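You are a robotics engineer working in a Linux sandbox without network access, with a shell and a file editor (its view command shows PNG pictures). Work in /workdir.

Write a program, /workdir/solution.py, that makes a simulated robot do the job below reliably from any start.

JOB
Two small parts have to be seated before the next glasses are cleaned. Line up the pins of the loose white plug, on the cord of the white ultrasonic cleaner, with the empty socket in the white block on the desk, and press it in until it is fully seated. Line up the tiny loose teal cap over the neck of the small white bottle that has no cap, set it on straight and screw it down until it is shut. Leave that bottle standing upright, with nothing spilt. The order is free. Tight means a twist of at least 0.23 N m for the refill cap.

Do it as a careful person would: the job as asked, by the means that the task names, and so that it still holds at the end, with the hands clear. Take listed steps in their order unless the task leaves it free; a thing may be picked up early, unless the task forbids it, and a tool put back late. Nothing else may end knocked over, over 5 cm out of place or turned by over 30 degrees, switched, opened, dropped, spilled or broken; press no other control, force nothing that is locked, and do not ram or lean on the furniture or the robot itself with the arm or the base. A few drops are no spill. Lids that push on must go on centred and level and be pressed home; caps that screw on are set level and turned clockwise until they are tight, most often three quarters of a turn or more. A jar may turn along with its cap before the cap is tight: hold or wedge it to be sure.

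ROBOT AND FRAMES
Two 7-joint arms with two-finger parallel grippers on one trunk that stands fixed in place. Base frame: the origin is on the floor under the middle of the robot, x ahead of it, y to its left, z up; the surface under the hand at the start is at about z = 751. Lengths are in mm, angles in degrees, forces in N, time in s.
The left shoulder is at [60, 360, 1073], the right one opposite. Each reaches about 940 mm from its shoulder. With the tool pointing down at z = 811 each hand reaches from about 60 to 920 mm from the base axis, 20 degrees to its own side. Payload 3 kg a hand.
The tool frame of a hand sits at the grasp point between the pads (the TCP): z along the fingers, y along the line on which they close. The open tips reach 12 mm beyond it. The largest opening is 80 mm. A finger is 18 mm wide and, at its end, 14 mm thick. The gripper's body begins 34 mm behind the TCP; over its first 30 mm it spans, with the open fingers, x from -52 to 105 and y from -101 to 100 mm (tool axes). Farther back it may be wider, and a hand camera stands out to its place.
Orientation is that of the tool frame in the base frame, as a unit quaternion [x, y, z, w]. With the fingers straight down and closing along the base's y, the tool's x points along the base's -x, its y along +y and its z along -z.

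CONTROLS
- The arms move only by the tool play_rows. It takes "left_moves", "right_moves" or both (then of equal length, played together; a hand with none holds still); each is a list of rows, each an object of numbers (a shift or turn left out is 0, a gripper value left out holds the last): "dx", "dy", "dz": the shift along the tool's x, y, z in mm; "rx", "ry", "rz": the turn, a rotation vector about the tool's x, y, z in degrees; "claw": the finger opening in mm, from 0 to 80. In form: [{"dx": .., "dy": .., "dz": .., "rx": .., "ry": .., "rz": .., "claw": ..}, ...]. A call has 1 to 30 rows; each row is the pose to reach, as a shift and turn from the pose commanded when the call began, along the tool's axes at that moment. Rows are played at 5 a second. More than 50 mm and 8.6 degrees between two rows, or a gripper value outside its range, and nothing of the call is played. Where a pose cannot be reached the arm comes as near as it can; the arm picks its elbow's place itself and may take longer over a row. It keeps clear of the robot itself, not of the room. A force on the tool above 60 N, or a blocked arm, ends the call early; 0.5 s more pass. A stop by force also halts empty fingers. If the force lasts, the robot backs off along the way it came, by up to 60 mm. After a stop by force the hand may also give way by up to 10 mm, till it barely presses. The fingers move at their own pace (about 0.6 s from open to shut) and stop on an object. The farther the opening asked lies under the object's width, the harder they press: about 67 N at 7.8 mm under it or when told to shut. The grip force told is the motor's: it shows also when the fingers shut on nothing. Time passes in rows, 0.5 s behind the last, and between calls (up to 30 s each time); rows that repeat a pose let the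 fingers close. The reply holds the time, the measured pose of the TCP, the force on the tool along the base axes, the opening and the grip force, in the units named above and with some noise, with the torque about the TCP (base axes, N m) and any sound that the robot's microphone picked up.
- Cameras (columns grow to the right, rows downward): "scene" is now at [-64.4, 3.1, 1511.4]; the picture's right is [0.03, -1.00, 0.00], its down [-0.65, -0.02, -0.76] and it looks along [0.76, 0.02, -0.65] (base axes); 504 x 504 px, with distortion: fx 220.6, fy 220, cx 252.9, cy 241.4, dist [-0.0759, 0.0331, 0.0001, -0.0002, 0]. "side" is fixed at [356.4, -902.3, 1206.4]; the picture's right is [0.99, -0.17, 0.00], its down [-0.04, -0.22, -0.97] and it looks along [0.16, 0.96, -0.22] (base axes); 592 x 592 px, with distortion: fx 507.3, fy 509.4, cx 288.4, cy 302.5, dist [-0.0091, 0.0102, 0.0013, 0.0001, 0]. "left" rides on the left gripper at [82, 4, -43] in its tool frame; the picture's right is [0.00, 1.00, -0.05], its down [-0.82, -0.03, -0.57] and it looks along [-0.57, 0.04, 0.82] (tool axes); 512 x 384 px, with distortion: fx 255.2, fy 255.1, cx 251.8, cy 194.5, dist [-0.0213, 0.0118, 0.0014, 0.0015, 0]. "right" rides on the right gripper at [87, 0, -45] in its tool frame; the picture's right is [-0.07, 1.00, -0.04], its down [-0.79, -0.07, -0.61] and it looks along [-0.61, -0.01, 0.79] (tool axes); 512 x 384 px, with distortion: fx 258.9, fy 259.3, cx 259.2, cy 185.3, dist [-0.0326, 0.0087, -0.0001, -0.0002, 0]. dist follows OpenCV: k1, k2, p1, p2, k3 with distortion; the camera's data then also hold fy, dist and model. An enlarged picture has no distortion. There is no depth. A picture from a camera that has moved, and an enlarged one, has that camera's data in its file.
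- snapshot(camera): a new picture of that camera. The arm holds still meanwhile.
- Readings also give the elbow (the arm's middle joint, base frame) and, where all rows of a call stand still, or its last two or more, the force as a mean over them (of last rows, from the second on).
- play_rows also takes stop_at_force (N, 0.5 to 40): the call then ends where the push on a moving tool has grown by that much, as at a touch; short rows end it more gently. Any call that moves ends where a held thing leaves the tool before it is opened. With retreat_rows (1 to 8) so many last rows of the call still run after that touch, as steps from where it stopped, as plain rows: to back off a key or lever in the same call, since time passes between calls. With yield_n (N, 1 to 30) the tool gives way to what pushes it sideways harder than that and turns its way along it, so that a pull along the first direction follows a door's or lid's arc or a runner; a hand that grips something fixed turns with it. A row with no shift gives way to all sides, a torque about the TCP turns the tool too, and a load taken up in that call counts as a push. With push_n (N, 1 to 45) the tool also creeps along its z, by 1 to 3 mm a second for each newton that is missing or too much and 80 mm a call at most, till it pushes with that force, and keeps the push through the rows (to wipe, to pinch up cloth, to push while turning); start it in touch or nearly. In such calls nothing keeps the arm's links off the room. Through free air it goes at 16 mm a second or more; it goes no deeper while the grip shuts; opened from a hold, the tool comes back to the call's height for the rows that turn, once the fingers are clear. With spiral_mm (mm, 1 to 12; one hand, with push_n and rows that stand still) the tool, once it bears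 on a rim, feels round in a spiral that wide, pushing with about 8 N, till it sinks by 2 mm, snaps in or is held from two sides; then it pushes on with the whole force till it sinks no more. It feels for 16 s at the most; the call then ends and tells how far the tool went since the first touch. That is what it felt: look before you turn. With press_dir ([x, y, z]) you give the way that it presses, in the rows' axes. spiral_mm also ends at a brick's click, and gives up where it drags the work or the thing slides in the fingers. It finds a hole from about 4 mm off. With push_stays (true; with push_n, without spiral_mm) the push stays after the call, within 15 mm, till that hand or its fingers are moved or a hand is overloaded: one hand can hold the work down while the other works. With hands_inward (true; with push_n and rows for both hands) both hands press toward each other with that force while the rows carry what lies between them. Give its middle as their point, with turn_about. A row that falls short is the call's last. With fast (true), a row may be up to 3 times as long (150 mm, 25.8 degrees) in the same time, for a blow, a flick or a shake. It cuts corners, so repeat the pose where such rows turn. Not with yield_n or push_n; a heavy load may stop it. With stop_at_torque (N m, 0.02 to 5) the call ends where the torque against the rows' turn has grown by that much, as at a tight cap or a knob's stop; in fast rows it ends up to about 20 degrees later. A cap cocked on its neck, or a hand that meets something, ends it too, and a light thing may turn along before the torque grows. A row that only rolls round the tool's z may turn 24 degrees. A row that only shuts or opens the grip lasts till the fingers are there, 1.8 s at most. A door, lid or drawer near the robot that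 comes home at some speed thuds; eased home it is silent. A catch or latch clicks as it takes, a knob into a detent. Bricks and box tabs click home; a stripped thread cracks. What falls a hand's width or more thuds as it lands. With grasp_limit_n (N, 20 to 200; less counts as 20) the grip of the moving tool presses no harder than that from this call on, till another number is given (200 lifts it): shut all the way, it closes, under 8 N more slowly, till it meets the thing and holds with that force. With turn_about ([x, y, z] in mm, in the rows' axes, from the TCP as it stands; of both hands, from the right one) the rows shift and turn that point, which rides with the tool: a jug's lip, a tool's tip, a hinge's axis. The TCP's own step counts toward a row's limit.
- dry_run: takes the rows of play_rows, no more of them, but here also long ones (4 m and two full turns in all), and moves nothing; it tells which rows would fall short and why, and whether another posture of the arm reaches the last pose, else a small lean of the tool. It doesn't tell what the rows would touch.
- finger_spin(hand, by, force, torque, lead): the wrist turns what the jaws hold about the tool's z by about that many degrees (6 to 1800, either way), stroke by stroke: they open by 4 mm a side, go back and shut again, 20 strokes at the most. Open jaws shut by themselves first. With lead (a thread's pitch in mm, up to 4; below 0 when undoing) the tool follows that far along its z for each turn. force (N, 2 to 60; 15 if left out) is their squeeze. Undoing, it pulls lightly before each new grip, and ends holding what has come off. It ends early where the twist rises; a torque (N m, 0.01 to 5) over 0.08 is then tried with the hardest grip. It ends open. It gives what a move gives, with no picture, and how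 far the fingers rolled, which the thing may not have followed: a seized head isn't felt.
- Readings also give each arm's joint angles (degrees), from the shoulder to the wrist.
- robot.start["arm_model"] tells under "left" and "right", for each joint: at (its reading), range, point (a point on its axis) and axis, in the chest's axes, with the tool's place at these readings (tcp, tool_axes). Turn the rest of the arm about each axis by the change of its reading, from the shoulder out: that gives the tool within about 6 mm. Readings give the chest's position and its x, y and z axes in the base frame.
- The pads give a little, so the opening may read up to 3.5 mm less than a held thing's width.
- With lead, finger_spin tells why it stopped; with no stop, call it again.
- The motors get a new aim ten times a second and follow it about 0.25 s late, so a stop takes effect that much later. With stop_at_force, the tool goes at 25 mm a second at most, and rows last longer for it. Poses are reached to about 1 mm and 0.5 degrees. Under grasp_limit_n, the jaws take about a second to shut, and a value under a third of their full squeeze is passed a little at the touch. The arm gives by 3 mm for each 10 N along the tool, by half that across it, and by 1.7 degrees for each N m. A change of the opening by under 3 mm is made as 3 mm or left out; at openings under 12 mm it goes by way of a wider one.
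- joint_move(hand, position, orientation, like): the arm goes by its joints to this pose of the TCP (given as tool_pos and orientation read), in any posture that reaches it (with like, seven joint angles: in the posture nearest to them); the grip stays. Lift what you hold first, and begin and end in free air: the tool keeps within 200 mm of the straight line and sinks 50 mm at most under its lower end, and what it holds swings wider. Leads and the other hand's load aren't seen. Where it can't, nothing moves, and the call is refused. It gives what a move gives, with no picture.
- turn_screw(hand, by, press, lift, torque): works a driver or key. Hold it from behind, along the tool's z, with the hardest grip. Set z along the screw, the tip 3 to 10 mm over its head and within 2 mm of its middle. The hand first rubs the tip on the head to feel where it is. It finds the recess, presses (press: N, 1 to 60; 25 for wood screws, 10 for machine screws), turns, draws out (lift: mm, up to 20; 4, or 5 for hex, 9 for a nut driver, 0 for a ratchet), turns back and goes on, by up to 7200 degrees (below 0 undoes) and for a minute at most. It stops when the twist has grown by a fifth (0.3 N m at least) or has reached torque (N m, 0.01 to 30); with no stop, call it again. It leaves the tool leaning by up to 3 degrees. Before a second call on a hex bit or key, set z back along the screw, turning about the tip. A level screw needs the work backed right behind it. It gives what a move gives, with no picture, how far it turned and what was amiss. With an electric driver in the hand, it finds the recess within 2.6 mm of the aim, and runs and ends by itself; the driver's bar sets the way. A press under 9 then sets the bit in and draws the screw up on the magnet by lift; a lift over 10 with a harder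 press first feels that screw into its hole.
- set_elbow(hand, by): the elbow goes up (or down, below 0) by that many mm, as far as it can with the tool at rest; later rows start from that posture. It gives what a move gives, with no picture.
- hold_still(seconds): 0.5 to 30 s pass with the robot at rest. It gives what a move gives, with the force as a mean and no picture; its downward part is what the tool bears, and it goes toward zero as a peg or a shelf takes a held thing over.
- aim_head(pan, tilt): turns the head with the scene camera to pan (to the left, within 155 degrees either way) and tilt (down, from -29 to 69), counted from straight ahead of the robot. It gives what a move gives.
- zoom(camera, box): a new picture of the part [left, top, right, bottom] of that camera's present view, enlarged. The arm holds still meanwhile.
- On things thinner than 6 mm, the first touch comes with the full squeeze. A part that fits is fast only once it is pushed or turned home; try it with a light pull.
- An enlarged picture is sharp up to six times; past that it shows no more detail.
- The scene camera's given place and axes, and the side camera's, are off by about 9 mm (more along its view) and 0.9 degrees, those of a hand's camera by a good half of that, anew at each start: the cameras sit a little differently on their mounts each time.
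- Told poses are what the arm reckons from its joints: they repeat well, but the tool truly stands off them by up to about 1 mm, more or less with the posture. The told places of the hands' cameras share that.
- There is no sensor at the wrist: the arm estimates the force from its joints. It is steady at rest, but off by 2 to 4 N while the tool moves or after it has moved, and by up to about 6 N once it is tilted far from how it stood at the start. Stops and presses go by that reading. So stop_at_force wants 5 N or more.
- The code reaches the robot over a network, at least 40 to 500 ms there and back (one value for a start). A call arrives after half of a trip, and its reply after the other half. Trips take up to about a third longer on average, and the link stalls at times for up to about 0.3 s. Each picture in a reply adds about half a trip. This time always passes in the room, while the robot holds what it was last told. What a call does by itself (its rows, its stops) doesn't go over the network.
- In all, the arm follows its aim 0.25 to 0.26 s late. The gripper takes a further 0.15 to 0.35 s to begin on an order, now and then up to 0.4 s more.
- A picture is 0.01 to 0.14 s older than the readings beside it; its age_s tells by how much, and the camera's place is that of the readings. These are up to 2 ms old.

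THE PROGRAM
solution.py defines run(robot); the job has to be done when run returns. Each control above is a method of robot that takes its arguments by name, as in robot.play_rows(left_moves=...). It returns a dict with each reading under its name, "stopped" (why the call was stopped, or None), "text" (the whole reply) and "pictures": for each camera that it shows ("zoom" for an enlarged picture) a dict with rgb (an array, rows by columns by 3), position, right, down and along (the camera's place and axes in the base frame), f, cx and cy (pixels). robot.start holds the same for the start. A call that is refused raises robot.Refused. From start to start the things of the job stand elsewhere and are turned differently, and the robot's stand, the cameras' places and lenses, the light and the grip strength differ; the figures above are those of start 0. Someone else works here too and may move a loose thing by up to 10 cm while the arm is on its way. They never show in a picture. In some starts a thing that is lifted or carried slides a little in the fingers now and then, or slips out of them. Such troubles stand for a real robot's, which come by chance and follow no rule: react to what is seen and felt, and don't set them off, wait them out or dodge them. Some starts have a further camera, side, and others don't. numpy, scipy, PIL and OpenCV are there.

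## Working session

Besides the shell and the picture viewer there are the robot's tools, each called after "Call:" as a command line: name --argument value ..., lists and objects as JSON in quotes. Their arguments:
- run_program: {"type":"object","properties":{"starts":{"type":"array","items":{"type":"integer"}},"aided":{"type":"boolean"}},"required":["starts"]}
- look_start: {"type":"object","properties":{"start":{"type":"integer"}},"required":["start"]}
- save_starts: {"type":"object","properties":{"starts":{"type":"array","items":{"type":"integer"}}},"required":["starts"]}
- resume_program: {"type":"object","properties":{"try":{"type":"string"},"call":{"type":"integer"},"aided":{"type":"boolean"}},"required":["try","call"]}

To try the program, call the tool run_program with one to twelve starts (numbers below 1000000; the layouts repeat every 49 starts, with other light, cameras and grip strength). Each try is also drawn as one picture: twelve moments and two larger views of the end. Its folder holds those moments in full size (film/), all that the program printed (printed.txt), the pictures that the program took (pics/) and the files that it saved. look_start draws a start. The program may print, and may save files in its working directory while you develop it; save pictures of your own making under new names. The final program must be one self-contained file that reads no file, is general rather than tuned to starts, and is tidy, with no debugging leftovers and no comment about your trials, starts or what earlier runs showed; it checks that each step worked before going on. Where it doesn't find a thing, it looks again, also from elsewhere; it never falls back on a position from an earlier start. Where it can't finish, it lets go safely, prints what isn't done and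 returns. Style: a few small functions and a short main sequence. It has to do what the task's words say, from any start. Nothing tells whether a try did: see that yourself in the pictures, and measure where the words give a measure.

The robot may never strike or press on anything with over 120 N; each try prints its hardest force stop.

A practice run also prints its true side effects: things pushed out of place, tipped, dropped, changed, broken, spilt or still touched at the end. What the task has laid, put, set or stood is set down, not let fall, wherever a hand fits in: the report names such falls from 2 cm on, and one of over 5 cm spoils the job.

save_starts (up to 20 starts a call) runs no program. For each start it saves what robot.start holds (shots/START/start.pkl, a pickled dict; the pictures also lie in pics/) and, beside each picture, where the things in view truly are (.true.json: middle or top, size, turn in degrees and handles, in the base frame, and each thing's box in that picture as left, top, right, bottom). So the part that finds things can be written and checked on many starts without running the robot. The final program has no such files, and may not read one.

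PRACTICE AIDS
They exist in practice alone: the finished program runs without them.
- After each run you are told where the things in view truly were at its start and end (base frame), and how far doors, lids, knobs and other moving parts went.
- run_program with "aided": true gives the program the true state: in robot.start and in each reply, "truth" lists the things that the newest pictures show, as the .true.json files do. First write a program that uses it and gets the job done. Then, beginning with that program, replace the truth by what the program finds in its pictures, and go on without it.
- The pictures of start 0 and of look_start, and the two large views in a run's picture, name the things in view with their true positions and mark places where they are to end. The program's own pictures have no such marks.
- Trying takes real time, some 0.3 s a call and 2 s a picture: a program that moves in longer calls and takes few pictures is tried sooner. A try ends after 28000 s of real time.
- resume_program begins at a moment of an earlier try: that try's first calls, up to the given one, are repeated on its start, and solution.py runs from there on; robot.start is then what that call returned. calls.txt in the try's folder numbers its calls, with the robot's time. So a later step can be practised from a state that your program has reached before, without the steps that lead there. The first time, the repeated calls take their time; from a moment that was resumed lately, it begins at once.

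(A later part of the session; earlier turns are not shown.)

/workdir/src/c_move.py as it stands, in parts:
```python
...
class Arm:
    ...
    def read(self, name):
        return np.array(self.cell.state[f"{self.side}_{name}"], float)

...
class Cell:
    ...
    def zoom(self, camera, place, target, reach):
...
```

View /tmp/m.png

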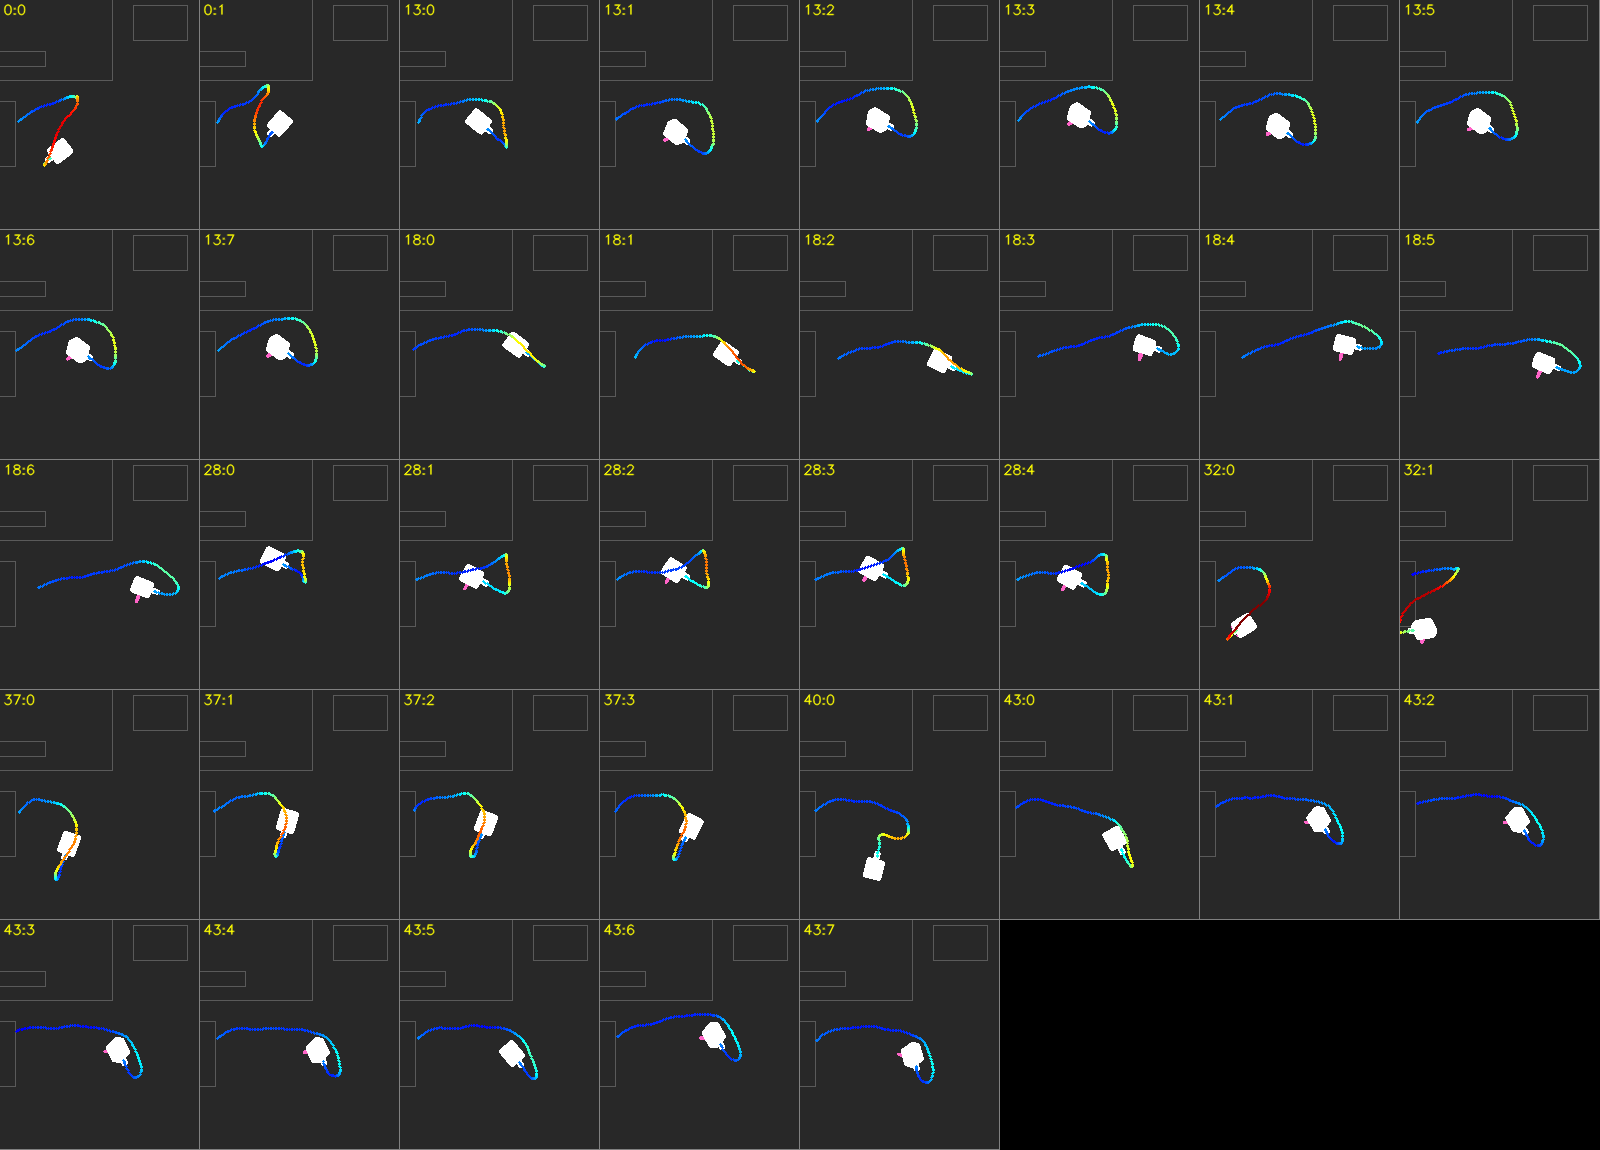

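```bash
cd /workdir && grep -h "confirm" runs/047_start37/log.txt runs/047_start18/log.txt | sed -n '3,4p;7,8p;13,14p'; grep -A28 "^  near" runs/047_start40/long.txt | grep -v joint | cut -c1-250; python - <<'EOF'
import cv2,glob,re,numpy as np
ims=[]
for r,idx in (('047_start37',(3,7)),('047_start18',(5,)),('047_start13',(1,))):
    L=open(f'/workdir/runs/{r}/long.txt').read().split('\n'); n=-1; got=[]
    for l in L:
        if re.match(r'\s+#\d+ zoom',l): n+=1
        if 'confirm plug' in l: got.append(n)
    f=sorted(glob.glob(f'/workdir/runs/{r}/pics/*zoom.png'))
    ims+=[cv2.resize(cv2.imread(f[got[i]]),(480,360)) for i in idx]
cv2.imwrite('/tmp/m.png',np.vstack([np.hstack(ims[:2]),np.hstack(ims[2:])]))
EOF
```

```text
  confirm plug 0.87 [ 0.04 -0.   -0.6 ] [-0.48  2.85 -0.09]
  confirm plug 0.54 [-0.67  5.22  0.99] [-12.75  -0.06   2.12]
  confirm plug 0.9 [ 0.12 -0.13 -1.21] [-0.66  3.05 -0.32]
  confirm plug 0.47 [-0.36 -2.4   1.71] [-4.5   6.7  -6.23]
  confirm plug 0.83 [-0.27 -0.29  0.08] [-0.8   2.55  0.  ]
  confirm plug 0.5 [-0.41  5.14  0.78] [-4.54  4.36  3.19]
  near 193.6 [928.5, -150.9, 832.7] F [-1.9, 0.2, -0.9] gap 36.1 ([944.0, -151.0, 830.0], -91.0, 94) ([984.0, -152.0, 830.0], -90.0, 90)
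   #128 play_ r 195.8 [942.2, -151.5, 831.1] F [-3.9, -2.2, 0.1] Tz 0.15 -0.08 gap 36.1 32.1 [ 26.  89. -36.  40.   9.  -1.  34.] {'stop_at_force': 8} 
  touch 13.7 195.8 [942.2, -151.5, 831.1] F [-3.9, -2.2, 0.1] gap 36.1 ([957.0, -151.0, 829.0], -91.0, 93)
   #129 play_ r 196.7 [942.2, -151.5, 831.0] F [-4.2, -1.9, 0.2] Tz 0.16 -0.11 gap 36.1 32.3 [ 26.  89. -36.  40.   9.  -1.  34.] {'stop_at_force': 15} 
  in 13.7 196.7 [942.2, -151.5, 831.0] F [-4.2, -1.9, 0.2] gap 36.1 ([957.0, -151.0, 829.0], -91.0, 93)
   #130 play_ r 198.1 [942.2, -151.5, 831.2] F [-0.8, -0.6, 0.3] Tz 0.16 -0.09 gap 52.0 0.1 [ 26.  89. -36.  40.   9.  -1.  34.]  
   #131 play_ r 200.0 [880.7, -152.7, 866.2] F [-0.9, 0.1, -0.1] Tz 0.15 -0.16 gap 52.0 0.1 [ 37.  68. -33.  78.   9. -17.  29.]  
#131 insert_plug   
  press with right [ 878.1 -151.4  829.7] z[ 1.   -0.01 -0.09] h-0
   #137 play_ r 212.3 [878.2, -151.1, 829.7] F [-2.8, 0.1, -1.7] Tz 0.13 -0.22 gap 0.0 18.5 [  23.   63.   -9.   73. -151.   41.  -12.]  
   #138 play_ r 216.8 [924.4, -151.9, 829.6] F [-1.8, -0.2, -1.2] Tz 0.08 -0.24 gap 0.0 18.6 [  19.   74.   -8.   51. -147.   32.  -19.] {'stop_at_force': 6} ["stopped in row 19 (right hand): the force on the tool changed by as much as was asked; the
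  touch 11.7 216.8 [924.4, -151.9, 829.6] F [-1.8, -0.2, -1.2] gap 0.0 ([959.0, -151.0, 830.0], -91.0, 88)
   #139 play_ r 219.8 [931.6, -150.6, 828.4] F [-20.0, -3.7, 2.1] Tz 0.06 -0.21 gap 0.0 18.4 [  18.   78.   -8.   45. -146.   29.  -22.] {'push_n': 18} 
  press 18 4.5 219.8 [931.6, -150.6, 828.4] F [-20.0, -3.7, 2.1] gap 0.0 ([966.0, -151.0, 830.0], -92.0, 90)
   #140 play_ r 222.3 [936.1, -151.7, 827.8] F [-17.3, -6.0, 6.3] Tz 0.11 -0.09 gap 0.0 0.0 [  17.   80.   -8.   40. -144.   28.  -23.] {'push_n': 30} ['heard: snap', 'stopped in row 9 (right hand): the force on the tool passed its limit at 77 N (the
  press 30 -0.0 222.3 [936.1, -151.7, 827.8] F [-17.3, -6.0, 6.3] gap 0.0 ([970.0, -151.0, 830.0], -90.0, 90)
   #141 play_ r 223.5 [936.4, -150.4, 827.3] F [-16.8, -4.2, 4.1] Tz 0.02 -0.1 gap 0.0 0.1 [  18.   80.   -8.   40. -144.   29.  -22.] {'push_n': 30} ['stopped in row 3 (right hand): the force on the tool passed its limit at 62 N (the readings are fr
   #142 play_ r 225.6 [879.4, -152.6, 829.2] F [-1.5, -0.6, -1.7] Tz 0.0 -0.05 gap 0.0 0.1 [  24.   63.  -12.   72. -150.   39.  -11.]  
  after 225.6 [879.4, -152.6, 829.2] F [-1.5, -0.6, -1.7] gap 0.0 ([970.0, -151.0, 830.0], -90.0, 90) ([984.0, -152.0, 830.0], -90.0, 90)
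   #143 play_ r 227.3 [879.4, -152.8, 829.1] F [-1.5, -0.6, -1.7] Tz 0.0 -0.07 gap 80.1 0.0 [  24.   63.  -12.   72. -150.   39.  -11.]  
#143 press_plug   
```

View /tmp/m.png

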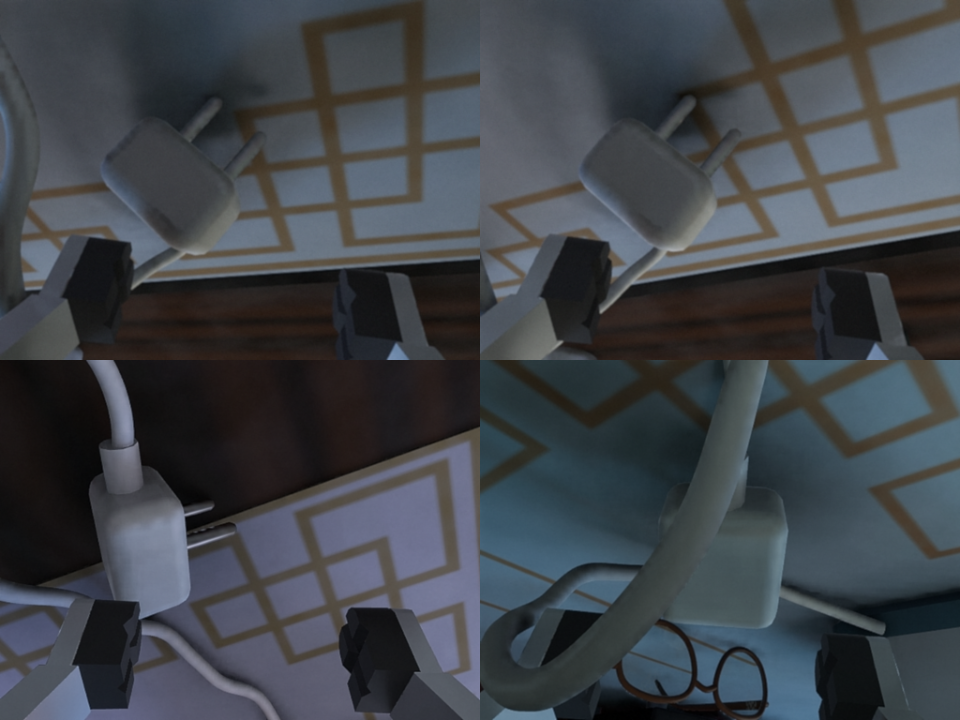

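```bash
cd /workdir && wc -l src/*.py && cat src/a_head.py src/b_arm.py src/c_move.py
```

```text
   89 src/a_head.py
   64 src/b_arm.py
  284 src/c_move.py
   82 src/d_view.py
   87 src/e_fit.py
  184 src/f_find.py
  174 src/g_cap.py
  147 src/h_plug.py
  149 src/i_plugging.py
   23 src/j_main.py
 1283 total
"""Screw the cap on the refill bottle and plug in the ultrasonic cleaner.

Lengths are in mm and angles in degrees; a pose is a 4 x 4 matrix in the base frame.
"""
import contextlib
import itertools
from collections import namedtuple

import cv2
import numpy as np
from scipy import ndimage
from scipy.optimize import least_squares
from scipy.spatial.distance import cdist
from scipy.spatial.transform import Rotation
from scipy.stats import binom

UP = np.array([0.0, 0.0, 1.0])
TEAL, WHITE = (-1, 1, 0), (1, 1, -1)
PLUG_CLAW = 52
CORD_OUTLET, CORD_LENGTH = (-165, 292, 16), 380
SWING_SPOTS = (-180, 55, 0), (-195, 100, 0), (-240, 110, 0)
RNG = np.random.default_rng(0)
SEEDS = np.array([(-a, 20, a, 110, b, 40, c) for a in (-40, 0, 40) for b in (-90, 0, 90) for c in (-130, 40)], float)

Plan = namedtuple("Plan", "worth arm route postures")
Fit = namedtuple("Fit", "share place")


class Failed(Exception):
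    """A step could not be done."""


# ---------------------------------------------------------------- geometry

def unit(v):
    return v / np.maximum(np.linalg.norm(v, axis=-1, keepdims=True), 1e-9)


def length(v):
    return np.linalg.norm(v, axis=-1)


def pose(place=(0, 0, 0), turn=(0, 0, 0)):
    """Pose (or a stack of poses) from a place and a rotation vector."""
    place, turn = np.broadcast_arrays(np.asarray(place, float), np.asarray(turn, float))
    T = np.tile(np.eye(4), place.shape[:-1] + (1, 1))
    T[..., :3, :3] = Rotation.from_rotvec(np.radians(turn)).as_matrix()
    T[..., :3, 3] = place
    return T


def turn_of(T):
    return np.degrees(Rotation.from_matrix(T[..., :3, :3]).as_rotvec())


def inverse(T):
    return np.linalg.inv(T)


def apply(T, points):
    points = np.asarray(points, float)
    if points.ndim == 1:
        return T[..., :3, :3] @ points + T[..., :3, 3]
    return points @ np.swapaxes(T[..., :3, :3], -1, -2) + T[..., None, :3, 3]


def shifted(T, by):
    return pose(by) @ T


def tool_pose(place, heading, lean=0.0):
    """Fingers down with the camera towards heading, then the fingers swung that way by lean."""
    return pose(place, (0, 0, heading)) @ pose(turn=(0, -lean, 0)) @ pose(turn=(180, 0, 0))


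def bearing(v):
    return np.degrees(np.arctan2(v[1], v[0]))


def heading_of(tool):
    return bearing(np.cross(UP, tool[:3, 1]))


def between(A, B, shares):
    """Poses on the straight way from A to B."""
    step = inverse(A) @ B
    return [A @ pose(step[..., :3, 3] * s, turn_of(step) * s) for s in shares]


# ---------------------------------------------------------------- arm model and planning

class Kinematics:
    """One arm as a chain of joints, wrapped in spheres. Works on stacks of postures."""

    def __init__(self, model, chest, camera):
        self.zero = np.array(model["at"])
        self.low, self.high = np.array(model["range"]).T
        self.low[3] = 35  # keeps the elbow short of its full stretch
        self.points = np.array(model["point"]) + chest
        self.axes = unit(np.array(model["axis"]))
        self.cross = np.cross(np.eye(3), self.axes[:, None])
        self.tool = pose(np.array(model["tcp"]) + chest, turn_of(np.array(model["tool_axes"]).T))
        shoulder, elbow, wrist = self.points[[1, 3, 4]]
        back = self.axes[4] * np.sign(self.axes[4] @ (elbow - wrist))
        forearm = ((0, 0, 58), (0, 65, 62), (70, 88, 42), (130, 80, 42), (190, 40, 62), (250, 0, 65), (320, 0, 68))
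        self.links = [(4, wrist + b * back + s * self.axes[5], r) for b, s, r in forearm] + [
            (2, elbow, 95), (2, (shoulder + elbow) / 2, 90),
            (0, shoulder, 125), (0, shoulder - 140 * UP, 90), (0, shoulder - 280 * UP, 105)]
        self.hand = np.array(
            [(0, y, -53, 21) for y in np.linspace(-82, 82, 9)] + [(0, y, -80, 30) for y in np.linspace(-75, 75, 7)]
            + [(-38, y, z, 18) for y in (-12, 12) for z in (-54, -72)]
            + [(*apply(camera, (0, 0, -15)), 22), (60, 0, -78, 16)]
            + [(0, 88, -105, 16), (0, 0, -128, 50), (0, -62, -122, 32), (0, 0, -190, 56), (0, 0, -245, 56)])

    def chain(self, Q):
        """The motion of each link away from the model's posture."""
        a = np.radians(Q - self.zero)[..., None, None]
        R = np.eye(3) + np.sin(a) * self.cross + (1 - np.cos(a)) * (self.cross @ self.cross)
        T = np.tile(np.eye(4), Q.shape + (1, 1))
        T[..., :3, :3] = R
        T[..., :3, 3] = self.points - np.einsum("bjkl,jl->bjk", R, self.points)
        for j in range(1, 7):
            T[:, j] = T[:, j - 1] @ T[:, j]
        return T

    def solve(self, Q, goals, steps=40):
        """Postures near Q that reach the goals, and which of them do."""
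        for _ in range(steps):
            T = self.chain(Q)
            tool = T[:, 6] @ self.tool
            miss = np.c_[(goals[..., :3, 3] - tool[:, :3, 3]) / 300,
                         np.radians(turn_of(goals[..., :3, :3] @ tool[:, :3, :3].swapaxes(1, 2)))]
            axes = np.einsum("bjkl,jl->bjk", T[..., :3, :3], self.axes)
            points = np.einsum("bjkl,jl->bjk", T[..., :3, :3], self.points) + T[..., :3, 3]
            J = np.concatenate([np.cross(axes, tool[:, None, :3, 3] - points) / 300, axes], 2)
            step = np.degrees(J @ np.linalg.solve(J.swapaxes(1, 2) @ J + 1e-3 * np.eye(6), miss[..., None]))[..., 0]
            Q = np.clip(Q + step / np.maximum(1, length(step) / 40)[:, None], self.low + 2, self.high - 2)
        return Q, length(miss) < 2e-3

    def hand_spheres(self, claw):
        """Centres and radii in the tool frame. The fingertips are left out, as they go among the things."""
        hand = np.array([(0, claw / 2 + 14, -22, 13), (0, -claw / 2 - 14, -22, 13), *self.hand])
        return hand[:, :3], hand[:, 3]

    def spheres(self, Q, claw):
        T, (hand, radii) = self.chain(Q), self.hand_spheres(claw)
        centres = [apply(T[:, 6] @ self.tool, hand)] + [apply(T[:, j], [c]) for j, c, _ in self.links]
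        return np.concatenate(centres, 1), np.r_[radii, [r for _, _, r in self.links]]

    def slack(self, Q):
        return np.minimum(Q - self.low, self.high - Q).min(-1)


class Room:
    """Boxes that the arms keep clear of, in the desk frame.

    That frame lies on the desk under the socket's holes, with x into the socket and y to the left.
    """

    def __init__(self):
        self.desk = None
        self.boxes = {
            "shelf": [(-80, 95, 250), (235, 1000, 320)], "shelf end": [(-80, 68, 234), (235, 95, 320)],
            "shelf leg": [(50, 68, 0), (200, 105, 250)], "block": [(0, -54, 0), (70, 54, 128)],
            "cleaner": [(-252, 290, 0), (-122, 500, 100)], "glasses": [(-52, 229, 0), (-22, 365, 44)],
            "temples": [(-40, 240, 0), (115, 380, 42)],
            "lamp": [(-80, -240, 285), (240, -60, 460)], "monitor": [(70, 400, 320), (170, 1030, 680)],
            "jug": [(-530, 615, 0), (-245, 940, 150)], "left things": [(-300, 545, 0), (235, 1200, 130)],
            "back": [(130, -400, 0), (400, 1200, 250)], "wall": [(240, -900, 0), (400, 1500, 1500)],
            "side wall": [(-1500, -900, 0), (400, -720, 1500)]}

    def at(self, *point):
        return apply(self.desk, point)

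    def note_bottle(self, foot):
        """The bottle is kept as its axis; clearance() adds its radius."""
        x, y, _ = apply(inverse(self.desk), foot)
        self.boxes["bottle"] = [(x, y, 0), (x, y, 90)]

    def clearance(self, centres, radii, skip):
        """For each set of spheres, the least gap to the boxes and the least height over the desk."""
        local = apply(inverse(self.desk), centres).astype(np.float32).T.copy()
        gaps = np.inf
        for name, box in self.boxes.items():
            if name not in skip:
                gap = np.sqrt(sum((v - v.clip(low, high)) ** 2 for v, low, high in zip(local, *np.float32(box))))
                gaps = np.minimum(gaps, gap - 23 * (name == "bottle"))
        return (gaps.T - radii).min(1), (local[2].T - radii).min(1)

    def hides(self, target, eye):
        line = np.linspace(target + unit(eye - target), eye, 100)[None]
        return self.clearance(line, 0, skip=("glasses", "temples", "jug"))[0][0] <= 0


class Arm:
    """One arm: its readings, its moves and the choice of its postures."""

    def __init__(self, cell, side):
        self.cell, self.side, self.width = cell, side, 0
        self.mount = inverse(self.tool) @ cell.lenses[side].pose
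        self.kin = Kinematics(cell.state["arm_model"][side], cell.state["chest position"], self.mount)
        self.rest = tool_pose((400, 480 if side == "left" else -480, 1200), 180)

    def read(self, name):
        return np.array(self.cell.state[f"{self.side}_{name}"], float)

    @property
    def tool(self):
        return pose(self.read("tool_pos"), Rotation.from_quat(self.read("orientation")).as_rotvec(degrees=True))

    @property
    def other(self):
        return self.cell.right if self.side == "left" else self.cell.left

    def play(self, steps, claw=None, **options):
        """Play steps given in the tool frame; tells why the call was stopped, if it was."""
        rows = [dict(zip(("dx", "dy", "dz", "rx", "ry", "rz"), map(float, (*T[:3, 3], *turn_of(T))))) for T in steps]
        if claw is not None:
            rows = [dict(row, claw=float(claw)) for row in rows]
        return self.cell.do("play_rows", **{f"{self.side}_moves": rows}, **options)["stopped"]

    def move(self, goal, pace=40, **options):
        """Go straight to the goal. The last row is short, so that the arm settles exactly."""
        step = inverse(self.tool) @ goal
        way, turn = length(step[:3, 3]), length(turn_of(step))
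        count = int(max(way / pace, turn / 8)) + 1
        if count > 28:
            return self.move(between(self.tool, goal, [0.5])[0], pace, **options) or self.move(goal, pace, **options)
        last = 1 / max(way / 2.5, turn / 1.2, 1)
        shares = [*np.linspace(0, 1 - last, count + 1)[1:], 1] if last < 0.5 else [1]
        return self.play(between(np.eye(4), step, shares), **options)

    def settle(self, goal):
        """Go to the goal and take out what error is left."""
        self.move(goal, 20)
        for _ in range(3):
            step = inverse(self.tool) @ goal
            if max(length(step[:3, 3]), length(turn_of(step))) < 0.3:
                break
            self.play([step @ pose((0, 0, -2.5))] * 2 + [step])

    def grip(self, claw, force=200):
        self.play([np.eye(4)], claw, grasp_limit_n=force)

    def clearance(self, Q, claw, skip=(), beside=None):
        """For each posture, the least gap to the room and the robot, and the least height over the desk."""
        centres, radii = self.kin.spheres(Q, claw)
        gap, height = self.cell.room.clearance(centres[:, :-3], radii[:-3], skip)
        beside = self.other.read("joint angles") if beside is None else beside
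        others, sizes = self.other.kin.spheres(beside[None], 60)
        apart = (cdist(centres.reshape(-1, 3), others[0]) - sizes).min(1).reshape(len(Q), -1)
        own = length(centres[:, :-8, None] - centres[:, None, -4:]) - radii[:-8, None] - radii[-4:]
        return np.minimum(gap, np.minimum((apart - radii).min(1), own.min((1, 2)))), height

    def hand_gaps(self, routes, claw, floor=0, skip=()):
        """For each route (a list of poses), the least gap that the hand alone has at its poses."""
        centres, radii = self.kin.hand_spheres(claw)
        gap, height = self.cell.room.clearance(apply(np.reshape(routes, (-1, 4, 4)), centres), radii, skip)
        return np.minimum(gap, height - floor).reshape(len(routes), -1).min(1)

    def choose(self, routes, claw, merit=0.0, margin=25, least=0, floor=0, skip=(), beside=None, seeds=SEEDS):
        """Of several routes the best that the arm can follow clear of everything, or None."""
        routes, now, gap = np.array(routes), self.read("joint angles"), self.hand_gaps(routes, claw, floor, skip)
        merit = RNG.normal(merit, self.cell.variety, len(routes))
        promise = np.where(gap > least, merit + 2 * np.minimum(gap / margin, 1), -np.inf)
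        order, best = np.argsort(-promise)[:min(600, (gap > least).sum())], None
        for batch in (order[k:k + 30] for k in range(0, len(order), 30)):
            if best and best.worth > promise[batch[0]] + 0.3:
                break
            index = np.repeat(batch, len(seeds) + 1)
            Q = np.tile([now, *seeds], (len(batch), 1))[:, None]
            ease = np.full(len(Q), np.inf)
            for step in range(4 * routes.shape[1] - 3):
                goals, = between(routes[index, step // 4], routes[index, (step + 3) // 4], [step % 4 / 4])
                postures, keep = self.kin.solve(Q[:, -1], goals, 5 if step else 20)
                gap_now, height = self.clearance(postures, claw, skip, beside)
                gap_now = np.minimum(gap_now, height - floor)
                ease = np.minimum(ease, 2 * np.minimum(gap_now / margin, 1) + np.minimum(self.kin.slack(postures) / 20, 1))
                keep &= gap_now > least
                Q, index, ease = np.concatenate([Q, postures[:, None]], 1)[keep], index[keep], ease[keep]
                if not len(Q):
                    break
            worth = ease + merit[index] - length(Q[:, 1, :5:2]) / 400 - length(Q[:, 1] - now) / 600
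            best = best_plan([best] + [Plan(w, self, routes[i], q[1::4]) for w, i, q in zip(worth, index, Q)])
        return best

    def rate(self, ways):
        """For chains of postures: their cost, the way covered along each, and how far it stays within safe gaps."""
        Q = ways.reshape(-1, 7)
        gap, height = np.reshape(self.clearance(Q, self.read("finger_gap")), (2, len(ways), -1))
        places = (self.kin.chain(Q)[:, 6] @ self.kin.tool)[:, :3, 3].reshape(len(ways), -1, 3)
        strides = length(np.gradient(places, axis=1)) + 2 * length(np.gradient(ways, axis=1))
        risk = 60 * np.maximum(0, 1 - gap / 90) ** 3 + 30 * np.maximum(0, 1 - height / 160) ** 2
        run, gap = strides.cumsum(1), np.minimum(gap, height)
        needed = np.minimum(gap[:, :1] + run / 12, gap[:, -1:] + (run[:, -1:] - run) / 12).clip(max=45) - 10
        return (strides * (1 + risk)).sum(1), run, (gap - needed).min(1)

    def way_to(self, goal):
        """Postures that lead to the goal in short stages, well clear of things and high over the desk."""
        curve = binom.pmf(range(5), 4, np.linspace(0, 1, 60)[:, None])
        best = np.linspace(self.read("joint angles"), goal, 5)
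        for spread in (0, 35, 50, 70):
            middle = best
            while spread > 4:
                knots = np.tile(best, (32, 1, 1))
                knots[1:, 1:4] = RNG.normal(middle[1:4], spread, (31, 3, 7)).clip(self.kin.low + 5, self.kin.high - 5)
                cost, _, safety = self.rate(curve @ knots)
                knots = knots[np.argsort(cost - 100 * np.minimum(safety, 0))]
                best, middle, spread = knots[0], knots[:6].mean(0), spread * 0.8
            cost, run, safety = (value[0] for value in self.rate(curve @ best[None]))
            if safety > 0 and (spread or cost < 1.3 * run[-1]):
                stops = np.linspace(0, run[-1], int(run[-1] / 220) + 2)[1:]
                return (curve @ best)[np.searchsorted(run, stops)]
        raise Failed("the arm has no clear way")

    def travel(self, goal):
        """Go to a posture by the joints."""
        for Q in self.way_to(goal):
            T = self.kin.chain(Q[None])[0, 6] @ self.kin.tool
            if self.cell.do("joint_move", hand=self.side, position=T[:3, 3].tolist(), like=Q.tolist(),
                            orientation=Rotation.from_matrix(T[:3, :3]).as_quat().tolist())["stopped"]:
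                raise Failed("the arm met something on its way")

    def park(self):
        if length((self.tool - self.rest)[:3, 3]) > 20:
            begin([self.choose([[self.rest]], 80)])

    def view(self, target, reach):
        """An enlarged picture of what lies within reach of the target."""
        return self.cell.zoom(self.side, self.tool @ self.mount, target, reach)

    def aim(self, target, side, slope, distance, rolls=range(-180, 180, 30)):
        """Point the camera at the target from about that side, slope and distance; tells whether it could."""
        for back, drop, swing in itertools.product((0, 50, 110, 190), (0, 12, -12), (0, 20, -20)):
            camera = pose(target, (side + swing + 90) * UP) @ pose(turn=(drop - slope - 90, 0, 0))
            camera = camera @ pose((0, 0, -distance - back))
            if not self.cell.room.hides(target, camera[:3, 3]):
                routes = [[camera @ pose(turn=roll * UP) @ inverse(self.mount)] for roll in rolls]
                plan = self.choose(routes, 80, margin=80, least=45, floor=65)
                if plan:
                    self.travel(plan.postures[0])
                    return True
        return False

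    def approach(self, goal):
        """Go to the goal gently; on meeting something, go back."""
        start = self.tool
        if self.move(goal, 5, stop_at_force=12):
            self.move(start, 15)
            raise Failed("the hand met something on its way")
        self.settle(goal)

    def holds(self):
        return abs(self.read("finger_gap") - self.width) < 5

    def take(self, width, force=200):
        self.width = width
        self.grip(0, force)
        if not self.holds():
            raise Failed("the fingers missed what they should take")

    def carry(self, way):
        for goal in way:
            if self.move(goal, 15) or not self.holds():
                raise Failed("what the hand carried slipped out or got caught")

    def put_down(self, way):
        """Carry what is held along the way, the last leg of it only till it touches."""
        self.carry(way[:-1])
        self.move(way[-1], 5, stop_at_force=7)

    def press(self, direction, force, **options):
        self.play([np.eye(4)] * 12, push_n=force, press_dir=(direction @ self.tool[:3, :3]).tolist(), **options)

    def withdraw(self, claw, way):
        """Let go and draw back along the fingers, as far as there is room for it."""
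        self.grip(claw)
        ways = np.linspace(20, way, 5)
        routes = [[self.tool, self.tool @ pose(-back * UP)] for back in ways]
        plan = self.choose(routes, claw, ways / 50, margin=10, least=-30, floor=-30, skip=["bottle"], seeds=())
        self.move((plan.route if plan else routes[0])[1], 15)


def best_plan(plans):
    return max(filter(None, plans), key=lambda plan: plan.worth, default=None)


def begin(plans):
    """Bring an arm to the start of the best of the plans."""
    plan = best_plan(plans)
    if plan is None:
        raise Failed("no arm can get there")
    plan.arm.other.park()
    plan.arm.travel(plan.postures[0])
    return plan


class Cell:
    """The robot with its newest readings, and the room."""

    def __init__(self, robot):
        self.robot, self.state, self.room, self.sounds = robot, dict(robot.start), Room(), ""
        self.variety = 0.0  # grows with each new try of a step, so that other plans get their turn
        self.lenses = {name: View(picture) for name, picture in robot.start["pictures"].items()}
        self.corrections = {name: np.eye(4) for name in self.lenses}
        self.arms = self.left, self.right = Arm(self, "left"), Arm(self, "right")

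    def do(self, control, **arguments):
        try:
            reply = getattr(self.robot, control)(**arguments)
        except self.robot.Refused as refusal:
            raise Failed(f"{control} was refused: {refusal}") from None
        self.state.update(reply)
        self.sounds += "".join(line for line in reply["text"].splitlines() if line.startswith("heard"))
        return reply

    def park(self):
        for arm in self.arms:
            arm.park()

    def turn_head(self, pan, tilt):
        self.do("aim_head", pan=pan, tilt=tilt)
        self.lenses["scene"] = View(self.do("snapshot", camera="scene")["pictures"]["scene"])

    def view(self, target, reach):
        """An enlarged picture from the head of what lies within reach of the target."""
        return self.zoom("scene", self.lenses["scene"].pose, target, reach)

    def zoom(self, camera, place, target, reach):
        lens = self.lenses[camera]
        x, y, depth = apply(inverse(place @ self.corrections[camera]), target)
        half = lens.size * min(0.5, reach * lens.focal / depth / lens.size[1])
        middle = np.clip(lens.middle + lens.focal * np.array([x, y]) / depth, half, lens.size - half)
        box = [int(v) for v in (*(middle - half), *(middle + half))]
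        return View(self.do("zoom", camera=camera, box=box)["pictures"]["zoom"], self.corrections[camera])
```

```bash
cd /workdir && cat src/h_plug.py
```

```text
# ---------------------------------------------------------------- the plug

def seat_of(room, out=0.0):
    """The plug's pose in the socket, cord down, or that far out of it."""
    return room.desk @ pose((-11.5 - out, 0, 80), (0, 0, -90)) @ pose(turn=(90, 0, 0))


def about(point, turn):
    """The motion that turns things about a point, by a rotation vector."""
    return pose(point, turn) @ pose(-point)


def coil(hand, cord):
    """The turn of an upright hand at that place that would take the coils out of the cord: its writhe, undone."""
    far = np.outer(np.geomspace(3, 3000, 150), UP)
    line = np.r_[hand + far[::-1], np.linspace(hand, cord[0] + 10 * UP, 10)[:-1],
                 cord + np.linspace(10 * UP, 0, len(cord)), cord[-1] - far]
    steps, apart = np.gradient(line, axis=0), line[:, None] - line
    return -np.degrees(((np.cross(steps[:, None], steps) * apart).sum(2) / (length(apart) ** 3 + 1)).sum() / 2)


def unwindings(room, plug, cord, beside):
    """Turns about the vertical, with their merits, that point the plug's cord at the robot and free it of the hand.

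    The first undoes all coils; a coil on the cleaner's side may also be pulled out into a twist.
    beside tells where the hand comes down, as the cord may arch right over the plug.
    """
    hand = apply(plug, (beside, 0, 0))
    turns = np.arange(-720, 721, 360) - bearing(plug[:3, 1] @ room.desk[:3, :3])
    coiled, wound = coil(hand, cord), 180 - np.unwrap(bearing((cord[::-1] - hand).T), period=360)[-1]
    turns = np.unique([turns[abs(turns - wanted).argmin()] for wanted in (coiled, max(coiled, wound))])
    unwindings.coil = coiled  # DEBUG
    return [(turn, -((turn - coiled) / 250) ** 2) for turn in turns]


def way_in(grasp, aside=0):
    """Poses that bring the hand down beside a grasp and then over to it, so that a finger pushes the cord away."""
    return [grasp @ pose((0, aside, -100)), grasp @ pose((0, aside, -32)), grasp]


def hindrance(arm, grasp, cord, claw=PLUG_CLAW):
    """How badly the hand gets into the cord, or its fingertips into other things, on the way to a grasp."""
    tips = apply(grasp, [(0, side * (claw / 2 + 7), 2) for side in (1, -1)])
    swept = np.concatenate([apply(inverse(grasp), cord) + back * UP for back in range(0, 100, 6)])
    depths = (arm.kin.hand[:, 3] + 5 - cdist(swept, arm.kin.hand[:, :3])).reshape(17, -1).max(1)
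    return depths.clip(0).sum() / 40 + max(0, 4 - np.min(arm.cell.room.clearance(tips[None], 11, ())))


def sidesteps(grasp, cord):
    """How far to either side of a grasp the hand has to come down, for the cord never to get between its fingers."""
    x, y, z = apply(inverse(grasp), cord).T
    passing, reach = (abs(x) < 11) & (z < 12), PLUG_CLAW / 2 + 14
    if (abs(y[passing & (z > -26)]) < reach - 3).any():
        return set()
    free = [aside for aside in range(-56, 57, 4) if (abs(y[passing & (z <= -26)] - aside) > reach + 5).all()]
    return {min(side, key=abs) for side in ([a for a in free if a <= 0], [a for a in free if a >= 0]) if side}


def side_grasps(plug, slants):
    """Ways to take the plug by its sides: tool pose, the plug's pose in the hand, and merit.

    The closing fingers swivel the plug square to them, but they do not roll it.
    """
    level = np.clip(np.degrees(np.arctan(plug[2, 0] / plug[2, 2])), -22, 22)
    for swivel, roll in itertools.product((0, 12, -12, 22, -22), {0, level * (abs(level) > 10)}):
        for slant, way_round in itertools.product(slants, (1, -1)):
            grip = pose(turn=(0, roll, 0)) @ tool_pose((0, 0, 0), 90 * way_round, -slant * way_round) @ pose(-7 * UP)
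            yield about(plug[:3, 3], swivel * UP) @ plug @ grip, inverse(grip), -(swivel / 25) ** 2 - (roll / 16) ** 2


def end_grasps(plug):
    """The same for taking it by its ends, beside the cord."""
    for slant, way_round in itertools.product(range(0, 360, 10), (0, 180)):
        grip = tool_pose(2 * UP, way_round, slant) @ pose(-19.5 * UP)
        yield plug @ grip, inverse(grip), -1 - 3 * grip[2, 2] ** 8


def reaches(cell, grasps, cord):
    """The same for those of the grasps that keep clear of the cord, with the way in for the tool pose."""
    for grasp, held, merit in grasps:
        if grasp[2, 2] < 0 and cell.right.hand_gaps([[grasp]], PLUG_CLAW)[0] > 3:
            for aside in sidesteps(grasp, cord):
                yield way_in(grasp, aside), held, merit - hindrance(cell.right, grasp, cord) - (aside / 35) ** 2


def elbow_room(room, spot):
    """The merit of a spot in the desk frame, by its distance from the bottle."""
    return min(0, length(np.subtract(spot, room.boxes["bottle"][0])) - 170) / 30


def plan_plugging(cell, plug, cord):
    """A plan that takes the plug, swings it round over the open desk and brings it to the socket, or None."""
    room, routes, merits = cell.room, [], []
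    turns = {side: unwindings(room, plug, cord, 20 * side) for side in (-1, 0, 1)}
    for way, held, merit in reaches(cell, side_grasps(plug, range(10, 70, 8)), cord):
        merit -= ((np.degrees(np.arccos(-held[2, 2])) - 40) / 30) ** 2
        side = np.sign(round((inverse(way[2]) @ way[1])[1, 3]) * held[1, 0])
        for (turn, ease), spot, short in itertools.product(turns[side], SWING_SPOTS, (0, 40, 80)):
            swings = heading_of(way[2]) + np.linspace(0, turn - np.clip(turn, -short, short), 4)
            routes.append([*way, shifted(way[2], 20 * UP), *(tool_pose(room.at(*spot) + 85 * UP, h) for h in swings),
                           *(seat_of(room, out) @ inverse(held) for out in (50, 11))])
            merits.append(merit + ease + elbow_room(room, spot) - short / 200)
    return best_plan(arm.choose(routes, PLUG_CLAW, merits, margin=20, least=3) for arm in cell.arms if routes)


def resting_places(room, plug, cord):
    """Poses on the open desk that the springy cord will put up with, and their merits.

    They lie on an arc round the cleaner, with the plug turned a little out of its coil and its pins down.
    """
    turn, moved = min(unwindings(room, plug, cord, beside)[0][0] for beside in (-15, 15)), []
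    for arc in range(-70, 50, 12):
        ease = np.sign(turn) * np.clip(abs(turn - arc) - 200, 0, 40)
        place = about(cord[-1], arc * UP) @ about(cord[5], ease * UP) @ plug
        spot = (inverse(room.desk) @ place)[:3, 3]
        moved.append((place, elbow_room(room, spot) - (length(spot - (-190, 100, 25)) / 80) ** 2))
    for place, merit in sorted(moved, key=lambda pair: -pair[1])[:3]:
        upright = pose(place[:3, 3], (bearing(place[:3, 1]) - 90) * UP) @ pose(turn=(22, 0, 0))
        for rest in (*between(place, upright, (0, 0.3, 0.6, 1)), *upright @ pose(turn=np.outer((-40, -20, 20), (1, 0, 0)))):
            drop = apply(rest, np.concatenate(PLUG))[:, 2].min() - room.desk[2, 3] - 1
            yield shifted(rest, -drop * UP), merit - length(turn_of(inverse(upright) @ rest)) / 20


def plan_shifting(cell, plug, cord):
    """A plan that lays the plug where it is easier to take, or None."""
    places, routes, merits = list(resting_places(cell.room, plug, cord)), [], []
    for way, held, merit in reaches(cell, (*side_grasps(plug, range(0, 360, 10)), *end_grasps(plug)), cord):
        for rest, room_there in places:
            put = rest @ inverse(held)
            routes.append([*way, shifted(way[2], 15 * UP), shifted(put, 15 * UP), put, put @ pose(-75 * UP)])
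            merits.append(merit + room_there - max(0, cell.room.desk[2, 3] + 17 - put[2, 3]))
    return best_plan(arm.choose(routes, PLUG_CLAW, merits, margin=20, least=3) for arm in cell.arms if routes)


def plan_dragging(cell, cord):
    """A plan that draws the plug by its cord, in an arc round the cleaner, out to the open desk, or None."""
    outlet, routes, merits = cell.room.at(*CORD_OUTLET), [], []
    arc = bearing(cell.room.at(-195, 100, 0) - outlet) - bearing(cord[0] - outlet)
    for k, skew, way_round, lean in itertools.product(range(12, 70, 6), (0, 20, -20), (0, 180), range(-50, 51, 10)):
        place = np.maximum(cord[k], (-np.inf, -np.inf, outlet[2]))
        grasp = tool_pose(place, bearing(cord[k + 3] - cord[k - 3]) + skew + way_round, lean)
        drawn = [about(outlet, arc * share * UP) @ grasp for share in (0, 1 / 3, 2 / 3, 1)]
        routes.append([grasp @ pose(-75 * UP), *drawn, drawn[-1] @ pose(-75 * UP)])
        merits.append(-hindrance(cell.right, grasp, cord, 36) - k / 50 - abs(skew) / 40 - length(place - cord[k]) / 5)
    return best_plan(arm.choose(routes, 36, merits, margin=20, least=3) for arm in cell.arms)
```

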